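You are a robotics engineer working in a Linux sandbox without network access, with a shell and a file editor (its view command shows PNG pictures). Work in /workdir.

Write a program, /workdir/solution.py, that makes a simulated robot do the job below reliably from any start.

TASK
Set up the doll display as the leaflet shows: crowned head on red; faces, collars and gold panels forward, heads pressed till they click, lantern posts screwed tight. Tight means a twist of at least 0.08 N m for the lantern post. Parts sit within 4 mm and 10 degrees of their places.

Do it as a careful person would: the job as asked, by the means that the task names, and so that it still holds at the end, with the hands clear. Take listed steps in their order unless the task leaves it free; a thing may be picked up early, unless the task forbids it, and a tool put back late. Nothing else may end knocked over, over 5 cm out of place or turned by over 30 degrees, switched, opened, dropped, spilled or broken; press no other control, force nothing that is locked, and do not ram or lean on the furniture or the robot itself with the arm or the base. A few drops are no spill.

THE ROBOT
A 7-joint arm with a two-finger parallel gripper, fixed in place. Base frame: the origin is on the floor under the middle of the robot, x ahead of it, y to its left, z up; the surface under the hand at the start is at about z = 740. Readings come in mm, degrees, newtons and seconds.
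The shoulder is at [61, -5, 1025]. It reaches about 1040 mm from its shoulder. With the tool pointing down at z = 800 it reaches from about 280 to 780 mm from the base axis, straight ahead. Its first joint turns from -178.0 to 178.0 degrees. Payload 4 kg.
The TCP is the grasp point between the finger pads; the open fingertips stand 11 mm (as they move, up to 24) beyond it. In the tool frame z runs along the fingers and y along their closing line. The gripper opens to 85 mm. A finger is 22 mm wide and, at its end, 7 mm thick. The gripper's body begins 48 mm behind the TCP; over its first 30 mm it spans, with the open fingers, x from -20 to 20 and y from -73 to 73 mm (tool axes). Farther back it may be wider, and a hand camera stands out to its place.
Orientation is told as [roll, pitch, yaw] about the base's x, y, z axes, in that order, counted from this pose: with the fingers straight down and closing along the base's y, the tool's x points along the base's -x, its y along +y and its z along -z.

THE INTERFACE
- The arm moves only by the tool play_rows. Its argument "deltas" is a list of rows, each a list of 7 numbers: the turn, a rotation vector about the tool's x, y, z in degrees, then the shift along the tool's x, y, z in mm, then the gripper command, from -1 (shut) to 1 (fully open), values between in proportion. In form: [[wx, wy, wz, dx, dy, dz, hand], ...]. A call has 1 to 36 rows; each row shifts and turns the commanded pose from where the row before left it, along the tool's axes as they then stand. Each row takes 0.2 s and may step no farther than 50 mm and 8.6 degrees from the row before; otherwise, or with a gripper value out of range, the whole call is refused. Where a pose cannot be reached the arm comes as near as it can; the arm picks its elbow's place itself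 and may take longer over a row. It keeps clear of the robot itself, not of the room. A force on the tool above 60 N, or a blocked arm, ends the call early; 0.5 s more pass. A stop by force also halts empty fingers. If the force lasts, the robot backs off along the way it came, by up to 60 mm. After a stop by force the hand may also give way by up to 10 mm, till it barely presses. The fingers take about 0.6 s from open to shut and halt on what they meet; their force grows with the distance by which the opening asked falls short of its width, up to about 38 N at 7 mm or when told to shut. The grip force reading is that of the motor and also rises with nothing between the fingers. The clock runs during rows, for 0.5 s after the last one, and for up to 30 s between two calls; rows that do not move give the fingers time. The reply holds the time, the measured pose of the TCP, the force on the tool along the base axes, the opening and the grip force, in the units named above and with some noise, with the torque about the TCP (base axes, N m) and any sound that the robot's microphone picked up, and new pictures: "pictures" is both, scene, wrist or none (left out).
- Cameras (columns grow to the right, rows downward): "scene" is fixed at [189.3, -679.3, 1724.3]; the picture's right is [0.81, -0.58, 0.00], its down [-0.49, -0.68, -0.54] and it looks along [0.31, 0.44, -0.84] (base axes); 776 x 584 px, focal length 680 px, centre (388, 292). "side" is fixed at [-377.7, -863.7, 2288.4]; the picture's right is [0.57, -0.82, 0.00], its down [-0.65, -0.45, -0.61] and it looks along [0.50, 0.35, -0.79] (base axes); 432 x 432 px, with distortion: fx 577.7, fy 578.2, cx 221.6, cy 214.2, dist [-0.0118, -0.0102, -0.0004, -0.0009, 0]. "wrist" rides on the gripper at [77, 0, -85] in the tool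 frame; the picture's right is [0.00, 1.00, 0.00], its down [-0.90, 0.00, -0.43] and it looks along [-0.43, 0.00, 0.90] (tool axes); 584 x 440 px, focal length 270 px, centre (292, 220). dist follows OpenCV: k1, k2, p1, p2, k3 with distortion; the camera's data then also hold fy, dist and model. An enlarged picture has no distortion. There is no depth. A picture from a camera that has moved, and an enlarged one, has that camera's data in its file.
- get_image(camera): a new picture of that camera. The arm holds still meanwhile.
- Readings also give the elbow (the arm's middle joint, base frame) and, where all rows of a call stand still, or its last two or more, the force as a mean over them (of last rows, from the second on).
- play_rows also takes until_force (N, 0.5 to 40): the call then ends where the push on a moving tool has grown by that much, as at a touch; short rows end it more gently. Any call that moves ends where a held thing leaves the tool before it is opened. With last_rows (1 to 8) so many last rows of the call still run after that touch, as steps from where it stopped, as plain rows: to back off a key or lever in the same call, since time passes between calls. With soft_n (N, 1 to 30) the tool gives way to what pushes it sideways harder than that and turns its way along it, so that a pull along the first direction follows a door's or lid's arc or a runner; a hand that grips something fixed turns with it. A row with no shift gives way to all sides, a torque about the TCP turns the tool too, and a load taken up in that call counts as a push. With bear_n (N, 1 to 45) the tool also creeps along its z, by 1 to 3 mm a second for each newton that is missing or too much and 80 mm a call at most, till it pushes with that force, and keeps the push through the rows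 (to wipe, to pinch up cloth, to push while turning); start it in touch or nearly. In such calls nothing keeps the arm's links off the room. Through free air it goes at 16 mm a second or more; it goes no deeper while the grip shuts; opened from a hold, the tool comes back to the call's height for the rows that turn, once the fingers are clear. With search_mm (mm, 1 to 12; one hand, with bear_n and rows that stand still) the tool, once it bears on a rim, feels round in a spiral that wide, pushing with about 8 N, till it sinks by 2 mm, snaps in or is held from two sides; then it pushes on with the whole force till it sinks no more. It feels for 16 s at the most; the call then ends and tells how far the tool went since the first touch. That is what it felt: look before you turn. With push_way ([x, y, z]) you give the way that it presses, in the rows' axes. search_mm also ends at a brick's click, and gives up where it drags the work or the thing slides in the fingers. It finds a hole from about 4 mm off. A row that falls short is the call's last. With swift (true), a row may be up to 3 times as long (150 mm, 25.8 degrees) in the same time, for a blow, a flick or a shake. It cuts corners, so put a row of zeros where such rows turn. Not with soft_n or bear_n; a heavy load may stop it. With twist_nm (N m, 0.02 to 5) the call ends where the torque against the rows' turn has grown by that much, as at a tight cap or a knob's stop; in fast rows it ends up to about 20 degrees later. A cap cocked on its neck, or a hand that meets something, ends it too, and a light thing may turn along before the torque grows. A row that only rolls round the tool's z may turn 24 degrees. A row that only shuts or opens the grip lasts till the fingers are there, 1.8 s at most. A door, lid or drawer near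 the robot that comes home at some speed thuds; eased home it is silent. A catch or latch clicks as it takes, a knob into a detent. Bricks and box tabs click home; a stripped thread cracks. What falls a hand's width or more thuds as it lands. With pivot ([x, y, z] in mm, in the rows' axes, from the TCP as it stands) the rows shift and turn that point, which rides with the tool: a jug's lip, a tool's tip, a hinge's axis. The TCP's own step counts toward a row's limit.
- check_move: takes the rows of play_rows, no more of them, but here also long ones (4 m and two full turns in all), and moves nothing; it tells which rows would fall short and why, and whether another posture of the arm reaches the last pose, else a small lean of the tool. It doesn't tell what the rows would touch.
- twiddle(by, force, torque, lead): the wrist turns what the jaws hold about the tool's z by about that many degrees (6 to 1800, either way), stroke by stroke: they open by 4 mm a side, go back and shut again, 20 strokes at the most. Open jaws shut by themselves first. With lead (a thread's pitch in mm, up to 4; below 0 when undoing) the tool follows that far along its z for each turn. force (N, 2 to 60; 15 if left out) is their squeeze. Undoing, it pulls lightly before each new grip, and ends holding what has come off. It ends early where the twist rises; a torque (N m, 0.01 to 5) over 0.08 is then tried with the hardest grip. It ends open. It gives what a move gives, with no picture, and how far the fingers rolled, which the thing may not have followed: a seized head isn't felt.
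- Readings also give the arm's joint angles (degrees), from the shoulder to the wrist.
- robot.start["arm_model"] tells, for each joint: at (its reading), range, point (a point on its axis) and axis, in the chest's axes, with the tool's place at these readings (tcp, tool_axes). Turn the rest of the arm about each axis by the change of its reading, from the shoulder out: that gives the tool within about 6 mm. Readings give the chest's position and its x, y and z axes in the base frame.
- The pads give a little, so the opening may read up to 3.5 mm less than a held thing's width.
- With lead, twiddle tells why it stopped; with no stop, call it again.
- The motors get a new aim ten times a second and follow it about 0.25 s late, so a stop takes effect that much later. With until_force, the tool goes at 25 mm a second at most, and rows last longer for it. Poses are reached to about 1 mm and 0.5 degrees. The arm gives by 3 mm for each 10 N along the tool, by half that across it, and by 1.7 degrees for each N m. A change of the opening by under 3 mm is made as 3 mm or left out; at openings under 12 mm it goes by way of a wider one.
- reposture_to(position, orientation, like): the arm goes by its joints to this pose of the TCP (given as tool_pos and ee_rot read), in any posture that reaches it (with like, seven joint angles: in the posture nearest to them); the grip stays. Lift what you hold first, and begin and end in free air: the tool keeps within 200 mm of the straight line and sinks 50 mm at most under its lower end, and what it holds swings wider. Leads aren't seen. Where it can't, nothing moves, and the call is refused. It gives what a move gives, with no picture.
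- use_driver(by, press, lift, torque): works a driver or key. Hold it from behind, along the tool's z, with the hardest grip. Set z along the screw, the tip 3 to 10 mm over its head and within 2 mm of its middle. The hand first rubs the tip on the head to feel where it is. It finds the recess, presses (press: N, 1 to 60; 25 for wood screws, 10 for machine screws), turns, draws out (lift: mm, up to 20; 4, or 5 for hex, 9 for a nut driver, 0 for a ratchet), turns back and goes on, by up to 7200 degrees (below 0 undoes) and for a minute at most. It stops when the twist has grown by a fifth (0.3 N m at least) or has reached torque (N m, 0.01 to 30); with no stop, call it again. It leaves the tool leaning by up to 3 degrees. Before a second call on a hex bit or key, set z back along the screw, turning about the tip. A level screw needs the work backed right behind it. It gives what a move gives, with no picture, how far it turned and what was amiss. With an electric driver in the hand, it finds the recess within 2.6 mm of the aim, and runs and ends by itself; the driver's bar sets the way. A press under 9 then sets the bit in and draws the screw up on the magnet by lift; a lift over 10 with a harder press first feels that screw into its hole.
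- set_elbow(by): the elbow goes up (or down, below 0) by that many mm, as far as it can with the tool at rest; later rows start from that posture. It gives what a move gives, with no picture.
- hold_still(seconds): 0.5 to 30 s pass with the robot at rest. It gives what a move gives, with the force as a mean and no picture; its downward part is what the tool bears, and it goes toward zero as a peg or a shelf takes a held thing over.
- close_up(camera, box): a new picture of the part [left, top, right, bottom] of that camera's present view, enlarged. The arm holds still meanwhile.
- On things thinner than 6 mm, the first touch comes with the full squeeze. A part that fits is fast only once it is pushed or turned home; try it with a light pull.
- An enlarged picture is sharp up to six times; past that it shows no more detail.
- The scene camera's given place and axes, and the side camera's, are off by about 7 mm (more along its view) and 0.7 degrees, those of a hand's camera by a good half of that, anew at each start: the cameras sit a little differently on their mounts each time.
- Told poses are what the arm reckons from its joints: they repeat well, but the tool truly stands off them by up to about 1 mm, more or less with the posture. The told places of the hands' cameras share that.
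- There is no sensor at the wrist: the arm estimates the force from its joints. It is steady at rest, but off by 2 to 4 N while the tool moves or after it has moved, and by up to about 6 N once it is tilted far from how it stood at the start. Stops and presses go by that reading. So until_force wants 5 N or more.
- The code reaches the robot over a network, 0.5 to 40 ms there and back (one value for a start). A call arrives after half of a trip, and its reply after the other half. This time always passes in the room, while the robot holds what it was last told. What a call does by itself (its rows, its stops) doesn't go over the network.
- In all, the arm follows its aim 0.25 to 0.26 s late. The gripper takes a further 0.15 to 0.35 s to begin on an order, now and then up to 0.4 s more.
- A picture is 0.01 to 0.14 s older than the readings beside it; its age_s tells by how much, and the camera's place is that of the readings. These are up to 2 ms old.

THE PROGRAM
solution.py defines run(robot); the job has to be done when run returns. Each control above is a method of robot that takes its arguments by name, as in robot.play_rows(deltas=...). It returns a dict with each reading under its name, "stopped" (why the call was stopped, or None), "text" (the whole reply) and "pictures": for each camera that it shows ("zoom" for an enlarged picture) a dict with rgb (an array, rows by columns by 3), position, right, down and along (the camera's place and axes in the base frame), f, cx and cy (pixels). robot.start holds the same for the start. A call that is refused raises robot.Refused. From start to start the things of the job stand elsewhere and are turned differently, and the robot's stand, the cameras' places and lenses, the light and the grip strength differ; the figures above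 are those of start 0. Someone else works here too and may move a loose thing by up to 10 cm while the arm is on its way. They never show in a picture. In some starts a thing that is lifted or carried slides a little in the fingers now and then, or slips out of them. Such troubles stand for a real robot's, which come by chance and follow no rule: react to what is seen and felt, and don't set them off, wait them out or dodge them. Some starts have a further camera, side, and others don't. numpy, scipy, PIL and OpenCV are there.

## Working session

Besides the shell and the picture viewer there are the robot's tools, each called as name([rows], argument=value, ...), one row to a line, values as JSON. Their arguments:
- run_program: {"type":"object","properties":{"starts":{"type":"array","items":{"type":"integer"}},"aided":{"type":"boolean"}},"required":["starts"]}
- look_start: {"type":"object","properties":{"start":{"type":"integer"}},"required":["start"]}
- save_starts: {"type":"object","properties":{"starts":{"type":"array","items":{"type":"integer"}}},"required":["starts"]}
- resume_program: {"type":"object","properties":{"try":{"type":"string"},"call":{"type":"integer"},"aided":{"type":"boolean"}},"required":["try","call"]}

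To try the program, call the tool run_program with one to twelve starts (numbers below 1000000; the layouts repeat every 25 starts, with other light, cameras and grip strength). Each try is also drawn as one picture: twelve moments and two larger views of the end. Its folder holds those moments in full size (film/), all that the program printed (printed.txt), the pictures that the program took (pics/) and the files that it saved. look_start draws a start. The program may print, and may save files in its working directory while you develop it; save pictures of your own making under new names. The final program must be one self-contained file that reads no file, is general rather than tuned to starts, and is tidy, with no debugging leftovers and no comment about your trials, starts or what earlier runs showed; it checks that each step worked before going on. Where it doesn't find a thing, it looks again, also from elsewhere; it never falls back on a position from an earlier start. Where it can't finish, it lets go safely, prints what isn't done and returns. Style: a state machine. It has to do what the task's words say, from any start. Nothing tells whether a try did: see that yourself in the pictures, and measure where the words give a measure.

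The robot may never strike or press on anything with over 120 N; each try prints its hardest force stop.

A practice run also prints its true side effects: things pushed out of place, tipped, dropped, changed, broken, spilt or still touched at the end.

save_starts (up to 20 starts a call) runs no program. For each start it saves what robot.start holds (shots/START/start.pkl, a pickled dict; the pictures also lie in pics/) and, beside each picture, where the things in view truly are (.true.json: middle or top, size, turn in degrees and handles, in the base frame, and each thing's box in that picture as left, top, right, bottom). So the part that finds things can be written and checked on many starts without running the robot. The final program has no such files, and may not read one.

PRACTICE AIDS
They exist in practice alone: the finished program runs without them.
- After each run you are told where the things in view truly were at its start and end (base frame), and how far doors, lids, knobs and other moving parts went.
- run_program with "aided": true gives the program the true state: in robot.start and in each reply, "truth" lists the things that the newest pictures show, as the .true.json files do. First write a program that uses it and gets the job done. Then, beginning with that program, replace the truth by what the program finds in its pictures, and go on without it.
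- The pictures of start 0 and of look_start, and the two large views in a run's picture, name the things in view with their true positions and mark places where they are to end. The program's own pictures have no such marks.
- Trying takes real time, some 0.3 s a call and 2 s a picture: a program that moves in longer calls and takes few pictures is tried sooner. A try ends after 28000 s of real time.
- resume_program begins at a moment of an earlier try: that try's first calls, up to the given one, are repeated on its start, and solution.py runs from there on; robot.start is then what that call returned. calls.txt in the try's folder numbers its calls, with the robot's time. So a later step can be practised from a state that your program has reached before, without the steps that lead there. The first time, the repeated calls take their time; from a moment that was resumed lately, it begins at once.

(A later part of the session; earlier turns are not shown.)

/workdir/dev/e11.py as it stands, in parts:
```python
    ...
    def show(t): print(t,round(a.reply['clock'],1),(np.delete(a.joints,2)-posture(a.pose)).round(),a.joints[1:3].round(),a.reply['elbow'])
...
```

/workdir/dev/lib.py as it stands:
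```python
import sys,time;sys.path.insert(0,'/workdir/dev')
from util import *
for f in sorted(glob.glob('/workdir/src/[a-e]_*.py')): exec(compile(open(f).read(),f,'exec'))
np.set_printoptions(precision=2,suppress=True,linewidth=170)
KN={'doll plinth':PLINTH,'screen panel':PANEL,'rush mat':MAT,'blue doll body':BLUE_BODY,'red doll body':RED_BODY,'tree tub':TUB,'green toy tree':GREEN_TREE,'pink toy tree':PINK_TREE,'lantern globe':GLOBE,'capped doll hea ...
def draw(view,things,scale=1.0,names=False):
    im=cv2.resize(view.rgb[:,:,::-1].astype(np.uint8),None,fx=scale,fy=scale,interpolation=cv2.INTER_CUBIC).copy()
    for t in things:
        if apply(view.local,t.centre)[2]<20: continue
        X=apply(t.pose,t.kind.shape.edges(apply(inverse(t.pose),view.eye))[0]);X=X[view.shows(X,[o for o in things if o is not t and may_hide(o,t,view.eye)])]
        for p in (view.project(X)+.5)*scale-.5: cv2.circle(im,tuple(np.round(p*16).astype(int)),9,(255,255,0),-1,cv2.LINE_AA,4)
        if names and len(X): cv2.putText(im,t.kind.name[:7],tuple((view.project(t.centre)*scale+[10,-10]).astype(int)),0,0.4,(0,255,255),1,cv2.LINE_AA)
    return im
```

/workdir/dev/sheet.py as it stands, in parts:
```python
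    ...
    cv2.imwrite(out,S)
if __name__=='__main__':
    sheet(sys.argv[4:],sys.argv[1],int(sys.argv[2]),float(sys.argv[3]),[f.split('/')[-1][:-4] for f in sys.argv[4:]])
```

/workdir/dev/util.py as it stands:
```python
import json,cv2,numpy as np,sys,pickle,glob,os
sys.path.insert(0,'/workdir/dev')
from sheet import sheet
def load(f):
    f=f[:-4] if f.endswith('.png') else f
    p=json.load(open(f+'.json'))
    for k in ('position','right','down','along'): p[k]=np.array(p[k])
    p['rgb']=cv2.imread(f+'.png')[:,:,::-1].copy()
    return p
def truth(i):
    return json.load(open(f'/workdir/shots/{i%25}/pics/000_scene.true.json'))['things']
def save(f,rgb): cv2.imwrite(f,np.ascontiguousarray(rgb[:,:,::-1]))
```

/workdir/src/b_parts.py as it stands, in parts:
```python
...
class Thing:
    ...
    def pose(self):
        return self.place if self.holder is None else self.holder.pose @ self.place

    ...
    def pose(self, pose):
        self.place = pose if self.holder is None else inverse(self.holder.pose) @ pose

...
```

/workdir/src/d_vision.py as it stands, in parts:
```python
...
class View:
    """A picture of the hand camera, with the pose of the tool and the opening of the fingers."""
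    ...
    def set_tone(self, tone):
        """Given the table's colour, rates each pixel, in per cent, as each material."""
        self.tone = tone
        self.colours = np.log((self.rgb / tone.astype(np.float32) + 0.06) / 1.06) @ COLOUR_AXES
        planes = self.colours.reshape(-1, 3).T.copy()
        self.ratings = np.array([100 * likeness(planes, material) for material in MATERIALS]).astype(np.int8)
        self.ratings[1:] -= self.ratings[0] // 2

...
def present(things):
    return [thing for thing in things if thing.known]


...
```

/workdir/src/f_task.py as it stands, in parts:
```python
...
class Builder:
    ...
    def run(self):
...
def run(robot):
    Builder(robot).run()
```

View /workdir/start0/pics/000_scene.png

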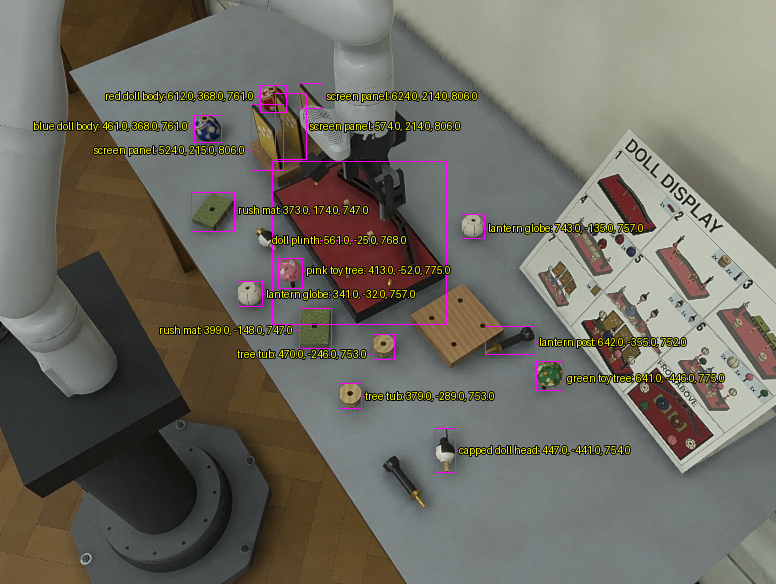

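```bash
cd /workdir && ls runs | tail -30; ls runs/021_start3 runs/021_start0; head -120 runs/021_start3/log.txt
```

```text
003_start0
004_start0
005_start0
006_start0
007_start0
008_start0
009_start0
010_start0
011_start0
012_start0
013_start0
014_start0
015_start0
016_start0
017_start0
018_start1
018_start13
018_start14
018_start15
018_start19
018_start22
018_start3
018_start6
019_start0
020_start0
021_start0
021_start14
021_start3
runs/021_start0:
calls.txt
film
film.png
log.txt
pics
printed.txt
solution.py
v

runs/021_start3:
calls.txt
film
film.png
log.txt
pics
printed.txt
solution.py
v
   0     0 == survey tub
  26    36   spin rack q=None view [4, 6, 8] moved [0. 0. 0. 0. 0. 0.]
  32    72   lost [] cpu 24.2 mount [-0.6 -1.6 -9.1  0.  -0.1  0.1]
  32    72 == choose 
  32    72 == plan tub
  32    72   plan plinth w 34 gaps (56, 56) cost 0.1 tilt 0 0 cpu 1.0
  32    72 == approach tub
  34    78   best_fit tub q=0.79 view [34] moved [ 0.6  0.4 -0.   0.   0.   0. ]
  35    78   fit tub q=0.88 view [35] moved [ 0.1  0.5  0.  -0.  -0.  -0. ]
  35    78 == grip tub
  38    80     play_ 9.0  F [0.8, -0.1, 0.2] Tz -0.09 gap 56.0 q3 20.2  
  39    82     play_   F [0.6, 0.0, 0.6] Tz -0.09 gap 33.6 q3 20.3  
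  40    84 == carry tub
  42    88   best_fit plinth q=0.79 view [42] moved [ 0.3 -0.2  0.   0.   0.  -0.2]
  43    88   best_fit tub q=0.82 view [43] moved [ 0.   0.4  0.8  0.4  0.2 -0. ]
  43    88 == insert tub
  46    90     play_ 7.0 [ 0.2  0.   0.8  0.1  0.2 -0.3] F [-0.2, 0.8, 3.7] Tz -0.06 gap 33.6 q3 8.0  stopped in row 6: the force on the tool changed by
  46    92 == release tub
  47    92     play_   F [-0.2, 0.7, 3.0] Tz -0.06 gap 56.0 q3 8.0  
  48    95 == verify tub
  49    95   fit plinth q=0.81 view [49] moved [ 0.  -0.2  0.  -0.  -0.   0.1]
  50    95   fit tub q=0.9 view [50] moved [-0.2 -0.5  0.2  0.2 -0.1  0. ]
  50    95 == choose 
  50    95 == plan tub
  50    95   plan plinth w 34 gaps (56, 56) cost 0.8 tilt 15 15 cpu 0.7
  50    95 == approach tub
  52    98   best_fit tub q=0.76 view [52] moved [ 0.8  0.6 -0.   0.  -0.   0. ]
  53    98   fit tub q=0.85 view [53] moved [ 0.6 -1.   0.   0.  -0.  -0. ]
  53    98 == grip tub
  56   100     play_ 9.0  F [0.6, 0.7, 1.1] Tz -0.08 gap 56.0 q3 15.6  
  57   102     play_   F [1.5, 0.2, 1.8] Tz -0.18 gap 33.2 q3 15.6  
  58   104 == carry tub
  60   106   best_fit plinth q=0.78 view [60] moved [ 0.1  0.3  0.  -0.  -0.   0. ]
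  61   106   best_fit tub q=0.79 view [61] moved [ 0.6 -0.3  0.2 -0.5 -1.4 -0. ]
  61   106 == insert tub
  63   108     play_ 7.0 [ 0.4 -0.2  8.  -0.1 -0.   0.1] F [0.2, 0.1, 0.9] Tz -0.07 gap 33.2 q3 10.2  stopped in row 5: the force on the tool changed by
  67   111     play_ 7.0 [-0.7 -1.   0.4  0.1 -0.1  0.2] F [0.9, 0.7, 2.8] Tz 0.03 gap 33.2 q3 9.9  stopped in row 7: the force on the tool changed by
  67   113 == release tub
  68   113     play_   F [0.4, 0.1, 3.7] Tz 0.04 gap 56.0 q3 9.9  
  69   116 == verify tub
  70   116   fit plinth q=0.81 view [70] moved [-0.2 -0.4  0.  -0.  -0.   0. ]
  71   116   fit tub q=0.87 view [71] moved [ 0.1  0.2  0.3  0.1 -0.1  0. ]
  71   116 == choose 
  71   116 == plan lantern post
  71   116   plan plinth w 13.4 gaps (35.4, 35.4) cost 7.8 tilt 31 60 cpu 0.2
  71   116 == approach lantern post
  73   120   best_fit lantern post q=0.75 view [73] moved [0.8 0.7 0.  0.  0.  0.2]
  74   120   fit lantern post q=0.78 view [74] moved [-0.4  0.1  0.4 -0.  -0.   0. ]
  74   120 == grip lantern post
  76   121     play_ 9.0  F [-1.1, -1.2, 3.2] Tz -0.16 gap 35.1 q3 23.8  
  77   123     play_   F [0.2, -1.3, 2.2] Tz -0.24 gap 14.1 q3 23.2  
  78   125 == carry lantern post
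  80   131     set_e   F [0.5, 1.9, -3.3] Tz -0.02 gap 14.1 q3 -15.4  
  81   132   best_fit plinth q=0.0 view [81] moved [0. 0. 0. 0. 0. 0.]
  81   132 == search lantern post
  83   137   lost [] cpu 0.6 mount [-0.6 -1.6 -9.1  0.  -0.1  0.1]
  83   137 == choose 
  83   137 == plan lantern post
  83   137   plan plinth w 13.4 gaps (35.4, 35.4) cost 3.7 tilt 10 60 cpu 0.0
  83   137 == carry lantern post
  85   141   best_fit plinth q=0.0 view [85] moved [0. 0. 0. 0. 0. 0.]
  85   141 == search lantern post
  87   146   lost [] cpu 0.6 mount [-0.6 -1.6 -9.1  0.  -0.1  0.1]
  87   146 == choose 
  87   146 == plan lantern post
  87   146   plan plinth w 13.4 gaps (35.4, 35.4) cost 3.7 tilt 10 60 cpu 0.0
  87   146 == carry lantern post
  89   150   best_fit plinth q=0.0 view [89] moved [0. 0. 0. 0. 0. 0.]
  89   150 == search lantern post
  91   155   lost [] cpu 0.7 mount [-0.6 -1.6 -9.1  0.  -0.1  0.1]
  91   155 == choose 
  91   155 == plan lantern post
  91   155   plan plinth w 13.4 gaps (35.4, 35.4) cost 3.7 tilt 10 60 cpu 0.0
  91   155 == carry lantern post
  93   160   best_fit plinth q=0.0 view [93] moved [0. 0. 0. 0. 0. 0.]
  93   160 == search lantern post
  95   164   lost [] cpu 0.6 mount [-0.6 -1.6 -9.1  0.  -0.1  0.1]
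  95   164 == choose 
  95   164 == plan lantern post
  95   164   plan plinth w 13.4 gaps (35.4, 35.4) cost 3.7 tilt 10 60 cpu 0.0
  95   164 == carry lantern post
  97   169   best_fit plinth q=0.0 view [97] moved [0. 0. 0. 0. 0. 0.]
  97   169 == search lantern post
  99   173   lost [] cpu 0.5 mount [-0.6 -1.6 -9.1  0.  -0.1  0.1]
  99   173 == choose 
  99   173 == plan lantern post
  99   173   plan plinth w 13.4 gaps (35.4, 35.4) cost 3.7 tilt 10 60 cpu 0.0
  99   173 == carry lantern post
 101   178   best_fit plinth q=0.0 view [101] moved [0. 0. 0. 0. 0. 0.]
 101   178 == search lantern post
 103   182   lost [] cpu 0.6 mount [-0.6 -1.6 -9.1  0.  -0.1  0.1]
 103   182 == choose 
 103   182 == plan lantern post
 103   182   plan plinth w 13.4 gaps (35.4, 35.4) cost 3.7 tilt 10 60 cpu 0.0
 103   182 == carry lantern post
 105   187   best_fit plinth q=0.0 view [105] moved [0. 0. 0. 0. 0. 0.]
 105   187 == search lantern post
 107   192   lost [] cpu 0.6 mount [-0.6 -1.6 -9.1  0.  -0.1  0.1]
 107   192 == choose 
 107   192 == plan lantern post
 107   192   plan plinth w 13.4 gaps (35.4, 35.4) cost 3.7 tilt 10 60 cpu 0.0
 107   192 == carry lantern post
 109   196   best_fit plinth q=0.0 view [109] moved [0. 0. 0. 0. 0. 0.]
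 109   196 == search lantern post
 111   201   lost [] cpu 0.9 mount [-0.6 -1.6 -9.1  0.  -0.1  0.1]
 111   201 == choose 
 111   201 == plan lantern post
 111   201   plan plinth w 13.4 gaps (35.4, 35.4) cost 3.7 tilt 10 60 cpu 0.0
 111   201 == carry lantern post
 113   206   best_fit plinth q=0.0 view [113] moved [0. 0. 0. 0. 0. 0.]
 113   206 == search lantern post
 115   210   lost [] cpu 0.7 mount [-0.6 -1.6 -9.1  0.  -0.1  0.1]
 115   210 == choose 
 115   210 == plan lantern post
 115   210   plan plinth w 13.4 gaps (35.4, 35.4) cost 3.7 tilt 10 60 cpu 0.0
 115   210 == carry lantern post
 117   215   best_fit plinth q=0.0 view [117] moved [0. 0. 0. 0. 0. 0.]
 117   215 == search lantern post
 119   220   lost [] cpu 0.7 mount [-0.6 -1.6 -9.1  0.  -0.1  0.1]
 119   220 == choose 
```

```bash
cd /workdir && cat > dev/show.py <<'EOF'
"""show.py RUN cols scale n1 n2 ... : views with the model drawn over them (fitted poses where recorded)"""
from lib import *
KINDS={k.name:k for k in list(globals().values()) if isinstance(k,Kind)}
class FakeArm:
    def __init__(s,pose): s.pose=pose
def load_view(run,n,fitted=True):
    D=pickle.load(open('/workdir/runs/%s/v/%04d.pkl'%(run,n),'rb'));p=D['pic']
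    v=View(dict(rgb=cv2.imdecode(p['jpg'],1),f=p['f'],cx=p['cx'],cy=p['cy']),D['pose'],D['gap'],D['mount']);v.set_tone(D['tone']);v.id=n;v.gap=D['gap']
    T=[Thing(KINDS[k],place) for k,place,h in D['world']];arm=FakeArm(D['pose'])
    for t,(k,place,h) in zip(T,D['world']): t.holder=None if h is None else arm if h=='arm' else T[h]
    v.fitted=[]
    f='/workdir/runs/%s/v/fits.pkl'%run
    if fitted and os.path.exists(f):
        for i,name,before,after in pickle.load(open(f,'rb')):
            if i==n:
                c=[t for t in T if t.known and t.kind.name==name]
                if c:
                    t=min(c,key=lambda t:np.linalg.norm(t.pose[:3,3]-before[:3,3]));t.pose=after;v.fitted.append(t)
    return v,T
def tile(ims,cols):
    h=max(i.shape[0] for i in ims);w=max(i.shape[1] for i in ims);rows=-(-len(ims)//cols)
    S=np.zeros((rows*h,cols*w,3),np.uint8)
    for k,i in enumerate(ims): S[k//cols*h:k//cols*h+i.shape[0],k%cols*w:k%cols*w+i.shape[1]]=i
    return S
if __name__=='__main__':
    cols,scale=int(sys.argv[2]),float(sys.argv[3]);ims=[];run=sys.argv[1]
    for a in sys.argv[4:]:
        if '_start' in a: run=a;continue
        raw=a.endswith('r');n=int(a.rstrip('r'))
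        v,T=load_view(run,n);im=draw(v,[] if raw else present(T),scale)
        cv2.putText(im,run[4:]+' '+str(n),(5,16),0,0.55,(0,255,255),1,cv2.LINE_AA);ims.append(im)
    cv2.imwrite('/tmp/s.png',tile(ims,cols))
EOF
cd dev && python show.py 021_start3 2 1 81 83 021_start14 130 021_start0 42 && cd .. && head -150 runs/021_start0/log.txt | cut -c1-170
```

```text
   0     0 == survey tub
  26    36   spin rack q=None view [4, 6, 8] moved [0. 0. 0. 0. 0. 0.]
  32    71   lost ['blue body'] cpu 25.2 mount [-3.1  3.  -7.8  0.2 -0.4  0. ]
  32    71 == search tub
  56   101   lost ['blue body'] cpu 2.1 mount [-3.1  3.  -7.8  0.2 -0.4  0. ]
  56   101 == choose 
  56   101 == plan tub
  56   101   plan plinth w 34 gaps (56, 56) cost 0.3 tilt 8 8 cpu 1.0
  56   101 == approach tub
  58   106     set_e   F [-0.3, -1.4, -0.4] Tz -0.05 gap 56.4 q3 19.9  
  59   108   best_fit tub q=0.74 view [59] moved [ 0.2 -0.7 -0.   0.   0.   0. ]
  60   108   fit tub q=0.87 view [60] moved [ 0.1 -0.1  0.  -0.  -0.  -0. ]
  60   108 == grip tub
  63   110     play_ 9.0  F [-0.1, -1.0, 0.2] Tz -0.21 gap 56.0 q3 18.2  
  64   111     play_   F [-0.5, -0.6, 1.8] Tz -0.18 gap 33.5 q3 18.2  
  65   114 == carry tub
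  67   116   best_fit plinth q=0.74 view [67] moved [ 0.3 -0.4 -0.   0.  -0.  -0.1]
  68   116   best_fit tub q=0.82 view [68] moved [-13.6  -4.3   1.7  -7.9  26.7   0.3]
  68   116 == plan tub
  68   116   plan plinth w 34 gaps (56, 56) cost 0.8 tilt 8 20 cpu 0.0
  68   116 == carry tub
  70   120     set_e   F [-0.8, -2.3, 0.2] Tz -0.08 gap 33.5 q3 -1.3  
  71   122   best_fit plinth q=0.79 view [71] moved [-0.2  0.7 -0.  -0.   0.   0.1]
  72   122   best_fit tub q=0.76 view [72] moved [ 0.3 -0.5  0.2 -1.3 -0.2  0. ]
  72   122 == insert tub
  74   123     play_ 7.0 [ 0.3 -0.7 11.7  0.1 -0.2  0.2] F [-0.6, -3.0, 1.0] Tz -0.08 gap 33.5 q3 -3.2  stopped in row 4: the force on the tool changed by
  75   125     play_ 7.0 [ 0.5 -0.8 11.7  0.1 -0.3  0.1] F [-1.1, -2.8, 1.0] Tz -0.13 gap 33.5 q3 -3.3  stopped in row 3: the force on the tool changed by
  76   126     play_ 12.0 [ 0.8 -1.  11.6  0.1 -0.3  0.1] F [-0.5, -2.3, 0.5] Tz -0.03 gap 33.5 q3 -3.4  stopped in row 4: the force on the tool changed by
  80   130     play_ 7.0 [ 0.1 -2.  11.5 -0.1  0.4 -0.4] F [-0.9, -3.0, 1.0] Tz -0.14 gap 33.5 q3 -3.1  stopped in row 3: the force on the tool changed by
  81   131     play_ 7.0 [ 0.2 -1.9 11.5 -0.1  0.4 -0.4] F [-0.1, -2.4, 0.6] Tz -0.08 gap 33.5 q3 -3.2  stopped in row 3: the force on the tool changed by
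  82   132     play_ 12.0 [ 0.3 -2.1 11.5 -0.1  0.4 -0.4] F [-0.4, -1.8, 2.5] Tz -0.12 gap 33.5 q3 -3.3  stopped in row 4: the force on the tool changed by
  86   136     play_ 7.0 [-0.5  3.9  3.3  0.1  0.3  0.2] F [-1.0, 0.5, 2.9] Tz -0.08 gap 33.5 q3 -4.3  stopped in row 7: the force on the tool changed by
  87   138     play_ 7.0 [-0.5  3.   3.4  0.2  0.1  0.2] F [0.1, -1.5, 1.7] Tz -0.08 gap 33.5 q3 -4.5  stopped in row 3: the force on the tool changed by
  88   139     play_ 12.0 [-0.5  3.4  3.1  0.3  0.1  0.2] F [0.1, -0.5, 1.9] Tz 0.08 gap 33.5 q3 -4.7  stopped in row 3: the force on the tool changed by
  89   141   !! Trouble('it did not go into its place') 
  89   141 == recover tub
  90   142 == choose 
  90   142 == plan tub
  90   142   plan plinth w 34 gaps (56, 56) cost 0.9 tilt 22 22 cpu 0.0
  90   142 == carry tub
  92   143   best_fit plinth q=0.81 view [92] moved [ 0.3  0.1 -0.  -0.   0.  -0. ]
  93   143   best_fit tub q=0.7 view [93] moved [-0.4 -2.2  0.3 -3.1  0.2  0.1]
  93   143 == insert tub
  96   146     play_ 7.0 [-0.6  0.8  3.7  0.   0.1 -0. ] F [-0.9, -1.9, 1.2] Tz -0.13 gap 33.5 q3 -7.2  stopped in row 6: the force on the tool changed by
  97   147     play_ 7.0 [-1.1  0.4  3.5  0.   0.1 -0. ] F [-1.0, -2.1, 2.4] Tz -0.1 gap 33.5 q3 -7.4  stopped in row 3: the force on the tool changed by
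  98   149     play_ 12.0 [-0.4  1.3  2.8  0.3  0.1  0.2] F [-1.8, -0.1, 3.4] Tz -0.06 gap 33.5 q3 -7.7  stopped in row 3: the force on the tool changed by
  99   151   !! Trouble('it did not go into its place') 
  99   151 == recover tub
 100   152 == choose 
 100   152 == plan tub
 100   152   plan plinth w 34 gaps (56, 56) cost 1.1 tilt 25 25 cpu 0.0
 100   152 == carry tub
 102   153   best_fit plinth q=0.78 view [102] moved [-0.3 -0.1 -0.  -0.   0.   0. ]
 103   153   best_fit tub q=0.63 view [103] moved [-0.1 -0.1  0.1 -0.2  0.   0. ]
 103   153 == insert tub
 105   155     play_ 7.0 [ 0.   0.7  3.5 -0.1 -0.2 -0.2] F [-1.3, -0.4, 3.3] Tz -0.14 gap 33.5 q3 -8.6  stopped in row 6: the force on the tool changed by
 106   156     play_ 7.0 [ 0.1 -0.   3.9 -0.2 -0.2 -0.3] F [-1.6, -2.4, 3.1] Tz -0.23 gap 33.5 q3 -8.6  stopped in row 3: the force on the tool changed by
 107   158     play_ 12.0 [ 0.6  0.5  3.5  0.  -0.4 -0.2] F [-0.6, -1.6, 3.7] Tz -0.15 gap 33.5 q3 -8.9  stopped in row 3: the force on the tool changed by
 108   160   !! Trouble('it did not go into its place') 
 108   160 == recover tub
 109   161 == choose 
 109   161 == plan tub
 109   161   plan plinth w 34 gaps (56, 56) cost 1.1 tilt 24 25 cpu 0.0
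 109   161 == carry tub
 111   162   best_fit plinth q=0.8 view [111] moved [ 0.2  0.  -0.  -0.  -0.  -0. ]
 112   162   best_fit tub q=0.67 view [112] moved [ 0.  -0.6  0.  -0.7 -0.1  0. ]
 112   162 == insert tub
 114   164     play_ 7.0 [-0.3  0.8  2.3 -0.2  0.2  0.3] F [-1.4, -1.9, 0.3] Tz -0.11 gap 33.5 q3 -9.6  stopped in row 6: the force on the tool changed by
 115   165     play_ 7.0 [-0.3  0.5  2.5 -0.2  0.2  0.4] F [-0.7, -1.5, 0.0] Tz -0.14 gap 33.5 q3 -9.7  stopped in row 3: the force on the tool changed by
 116   167     play_ 12.0 [-0.1  1.2  1.8  0.   0.1  0.4] F [-2.8, -0.8, 10.1] Tz -0.15 gap 33.5 q3 -10.0  
 116   168 == release tub
 117   168     play_   F [0.1, -3.1, -0.6] Tz -0.11 gap 56.4 q3 -10.1  
 118   170 == verify tub
 119   170   fit plinth q=0.76 view [119] moved [ 0.1  0.3 -0.  -0.  -0.  -0.1]
 120   170   fit tub q=0.08 view [120] moved [ 0.   1.4 -0.2 -0.1  0.   0. ]
 123   174   fit tub q=0.07 view [123] moved [ 0.2  1.4 -0.1 -0.1  0.   0. ]
 126   176   fit tub q=0.0 view [126] moved [ 0.2  2.1  0.9  0.   0.  -0. ]
 126   176   !! Trouble('it does not sit in its place') 
 126   176 == recover tub
 127   178 == search tub
 135   195     set_e   F [-1.6, 1.4, 1.9] Tz 0.0 gap 85.2 q3 24.7  
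 158   220   lost ['tub'] cpu 6.9 mount [-3.1  3.  -7.8  0.2 -0.4  0. ]
 158   220 == choose 
 158   220   !! Trouble('it or the plinth was not found') 
 158   220 == recover tub
 159   224 == search tub
 161   225     set_e   F [-1.3, 1.5, 0.4] Tz -0.09 gap 85.2 q3 30.1  
 184   249   lost ['tub'] cpu 3.2 mount [-3.1  3.  -7.8  0.2 -0.4  0. ]
 184   249 == choose 
 184   249   !! Trouble('it or the plinth was not found') 
 184   249 == recover tub
 185   252 == search tub
 187   254     set_e   F [-1.8, 0.6, -1.0] Tz -0.13 gap 85.2 q3 35.0  
 210   279   lost ['tub'] cpu 3.4 mount [-3.1  3.  -7.8  0.2 -0.4  0. ]
 210   279 == choose 
 210   279   !! Trouble('it or the plinth was not found') 
 210   279 == recover tub
 211   282 == search tub
 213   284     set_e   F [-0.4, 0.5, 1.0] Tz -0.14 gap 85.2 q3 8.2  
 224   299     set_e   F [-1.0, -1.6, 0.4] Tz -0.03 gap 85.2 q3 -31.4  
 237   312   lost ['tub'] cpu 3.5 mount [-3.1  3.  -7.8  0.2 -0.4  0. ]
 237   312 == choose 
 237   312   !! Trouble('it or the plinth was not found') 
 237   312 == recover tub
 238   315 == search tub
 262   339   lost ['tub'] cpu 4.3 mount [-3.1  3.  -7.8  0.2 -0.4  0. ]
 262   339 == choose 
 262   339   !! Trouble('it or the plinth was not found') 
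 262   339 == recover tub
 263   343 == search tub
 265   345     set_e   F [-2.4, 0.4, 0.0] Tz 0.04 gap 85.2 q3 26.1  
 288   370   lost ['tub'] cpu 3.2 mount [-3.1  3.  -7.8  0.2 -0.4  0. ]
 288   370 == choose 
 288   370   !! Trouble('it or the plinth was not found') 
 288   370 == give_up tub
 289   374 == finish tub
 289   374 end real 433 cpu 58
```

View /tmp/s.png

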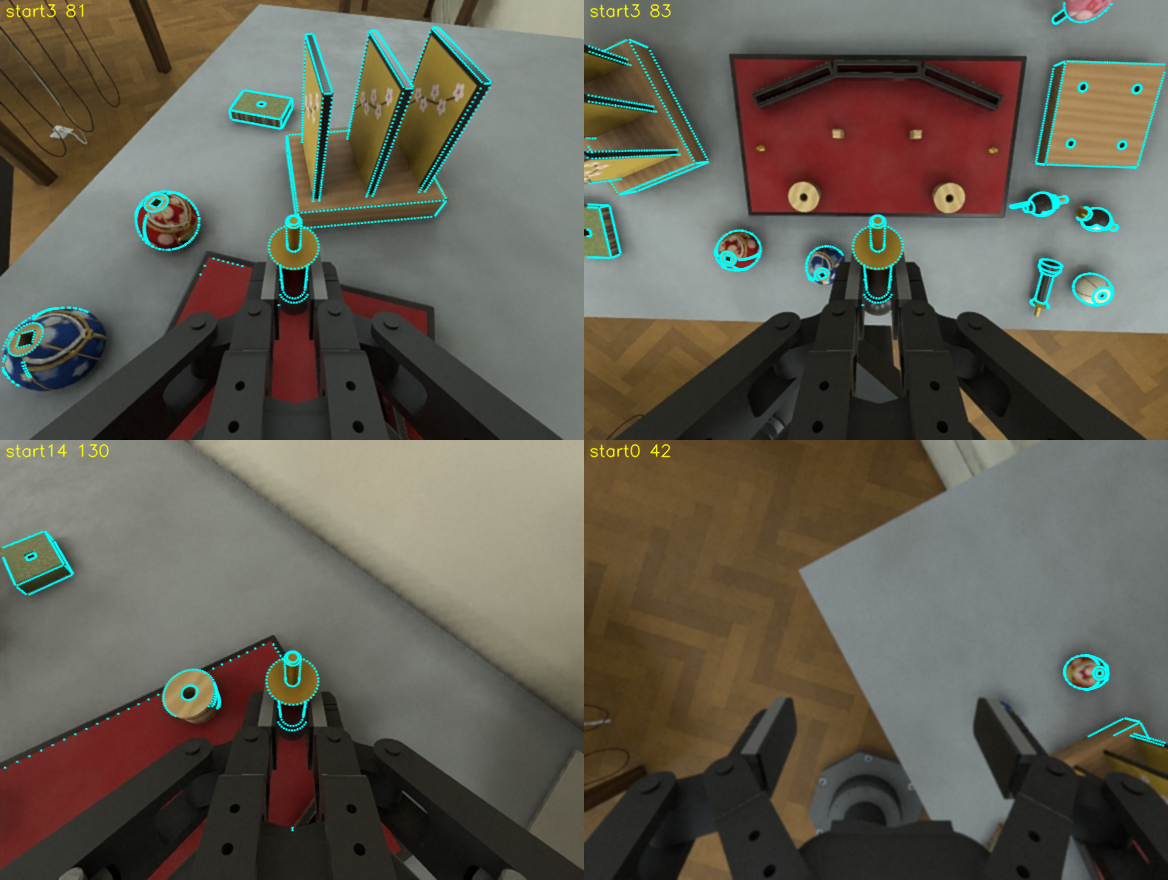

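```bash
cd /workdir/dev && python show.py 021_start0 3 0.8 60 68 72 93 112 119 120 123 126
```

```text
(no output)
```

View /tmp/s.png

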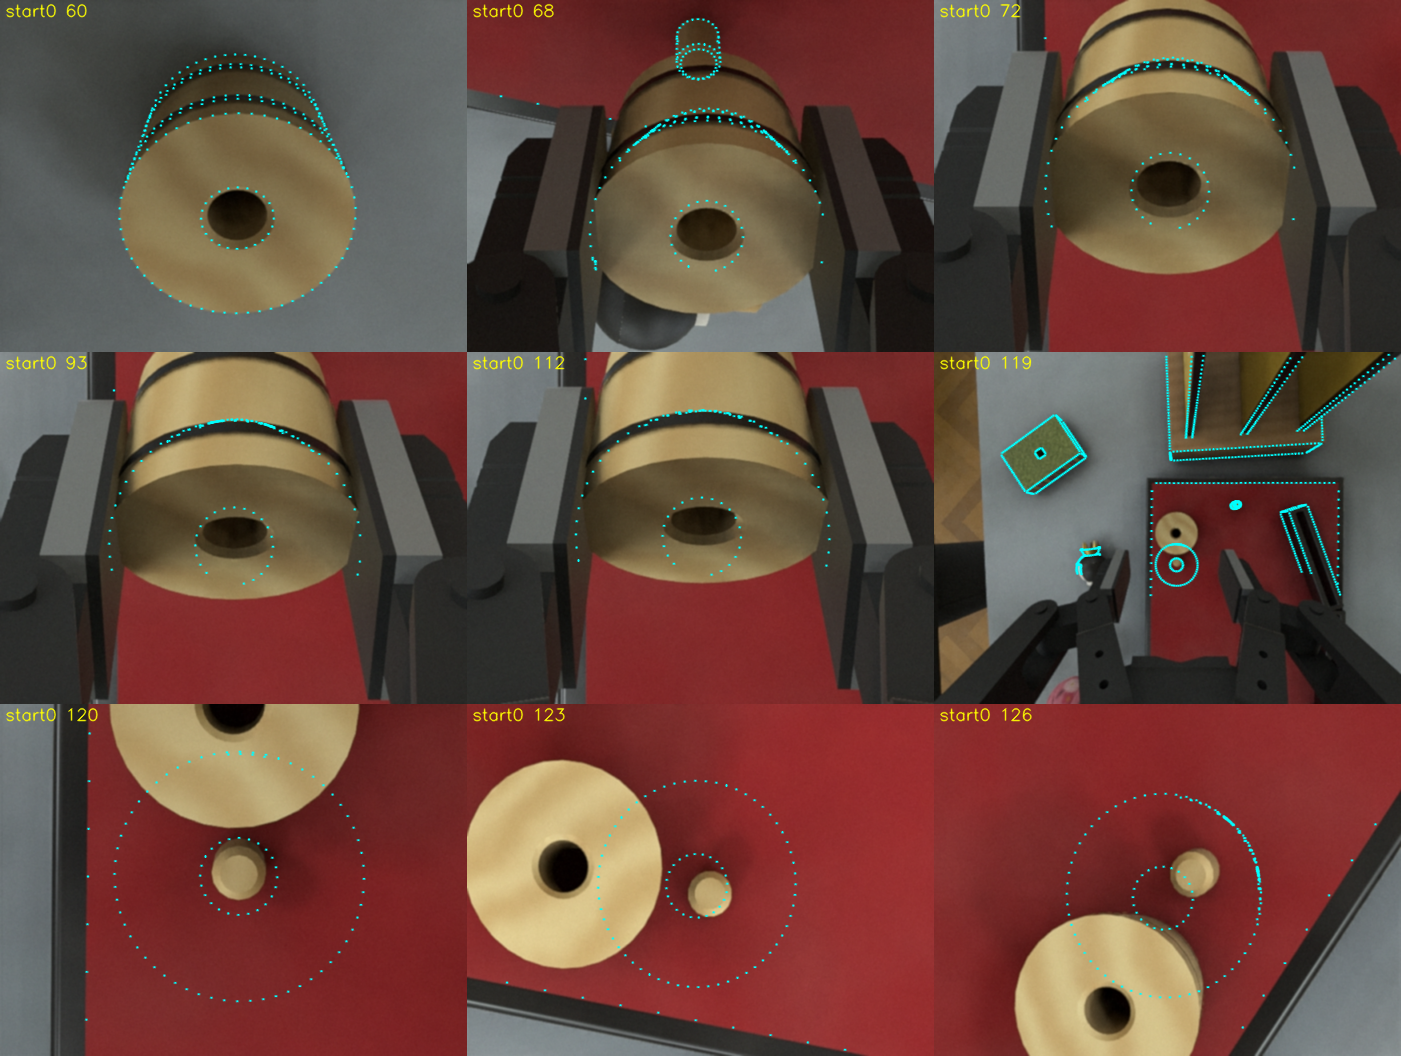

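```bash
cd /workdir
for s in 3 14; do echo start $s; grep -n '!!' runs/021_start$s/log.txt | head -14 | cut -c1-150; wc -l runs/021_start$s/log.txt; grep -c '== carry' runs/021_start$s/log.txt;  grep 'set_e' runs/021_start$s/log.txt | awk '{print $1,$2,$(NF-2)}' | awk 'NR%40==1' | head -12 | tr '\n' ';'; done; grep -v 'plan\|choose\|search\|lost \[\]\|== carry' runs/021_start3/log.txt | sed -n '40,400p' | grep -v 'q=0.0 ' | head -40 | cut -c1-150
```

```text
start 3
5979:3466  7794   !! Trouble('it slipped out of the fingers') 
5986:3471  7797   !! Trouble('there is no room to grasp it') 
5990:3472  7800   !! Trouble('there is no room to grasp it') 
5994:3473  7802   !! Trouble('there is no room to grasp it') 
5998:3474  7803   !! Trouble('there is no room to grasp it') 
6002:3475  7804   !! Trouble('there is no room to grasp it') 
6006:3476  7805   !! Trouble('there is no room to grasp it') 
6010:3477  7806   !! Trouble('there is no room to grasp it') 
6014:3478  7808   !! Trouble('there is no room to grasp it') 
6018:3479  7809   !! Trouble('there is no room to grasp it') 
6021 runs/021_start3/log.txt
849
80 131 14.1;start 14
2:  26    36   !! Trouble('the plinth did not show well enough to calibrate the camera') 
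5:  52    67   !! Trouble('the plinth did not show well enough to calibrate the camera') 
14031:8190 12858   !! Trouble('it slipped out of the fingers') 
14037:8222 12899   !! Trouble('it or the plinth was not found') 
14043:8248 12926   !! Trouble('it or the plinth was not found') 
14049:8274 12954   !! Trouble('it or the plinth was not found') 
14055:8300 12980   !! Trouble('it or the plinth was not found') 
14061:8326 13007   !! Trouble('it or the plinth was not found') 
14067:8352 13035   !! Trouble('it or the plinth was not found') 
14072:8377 13061   !! Trouble('it or the plinth was not found') 
14078:8403 13089   !! Trouble('it or the plinth was not found') 
14084:8429 13116   !! Trouble('it or the plinth was not found') 
14087 runs/021_start14/log.txt
1974
132 199 14.0;2060 3242 13.6;3600 5650 13.6;5978 9380 14.0;7792 12229 14.0;  80   131     set_e   F [0.5, 1.9, -3.3] Tz -0.02 gap 14.1 q3 -15.4  
```

```bash
cd /workdir/dev && python - <<'EOF'
from show import *
import os
ims=[]
for run,ns in (('021_start3',[83,403,1003,2003,3003,3443,3463,3468]),('021_start14',[130,2002,4002,6002,8002,8150,8186,8192])):
    for n in ns:
        while not os.path.exists('/workdir/runs/%s/v/%04d.pkl'%(run,n)): n+=1
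        v,T=load_view(run,n,False);im=draw(v,present(T),1.0)
        im=im[150:370,182:402] if len(ims)%8<7 else cv2.resize(im[:,72:512],(220,220))
        im=cv2.resize(im,None,fx=1.5,fy=1.5)
        cv2.putText(im,'%s %d gap %.1f'%(run[4:],n,v.gap),(5,16),0,0.5,(0,255,255),1,cv2.LINE_AA);ims.append(im)
cv2.imwrite('/tmp/s.png',tile(ims,4))
EOF
```

```text
(no output)
```

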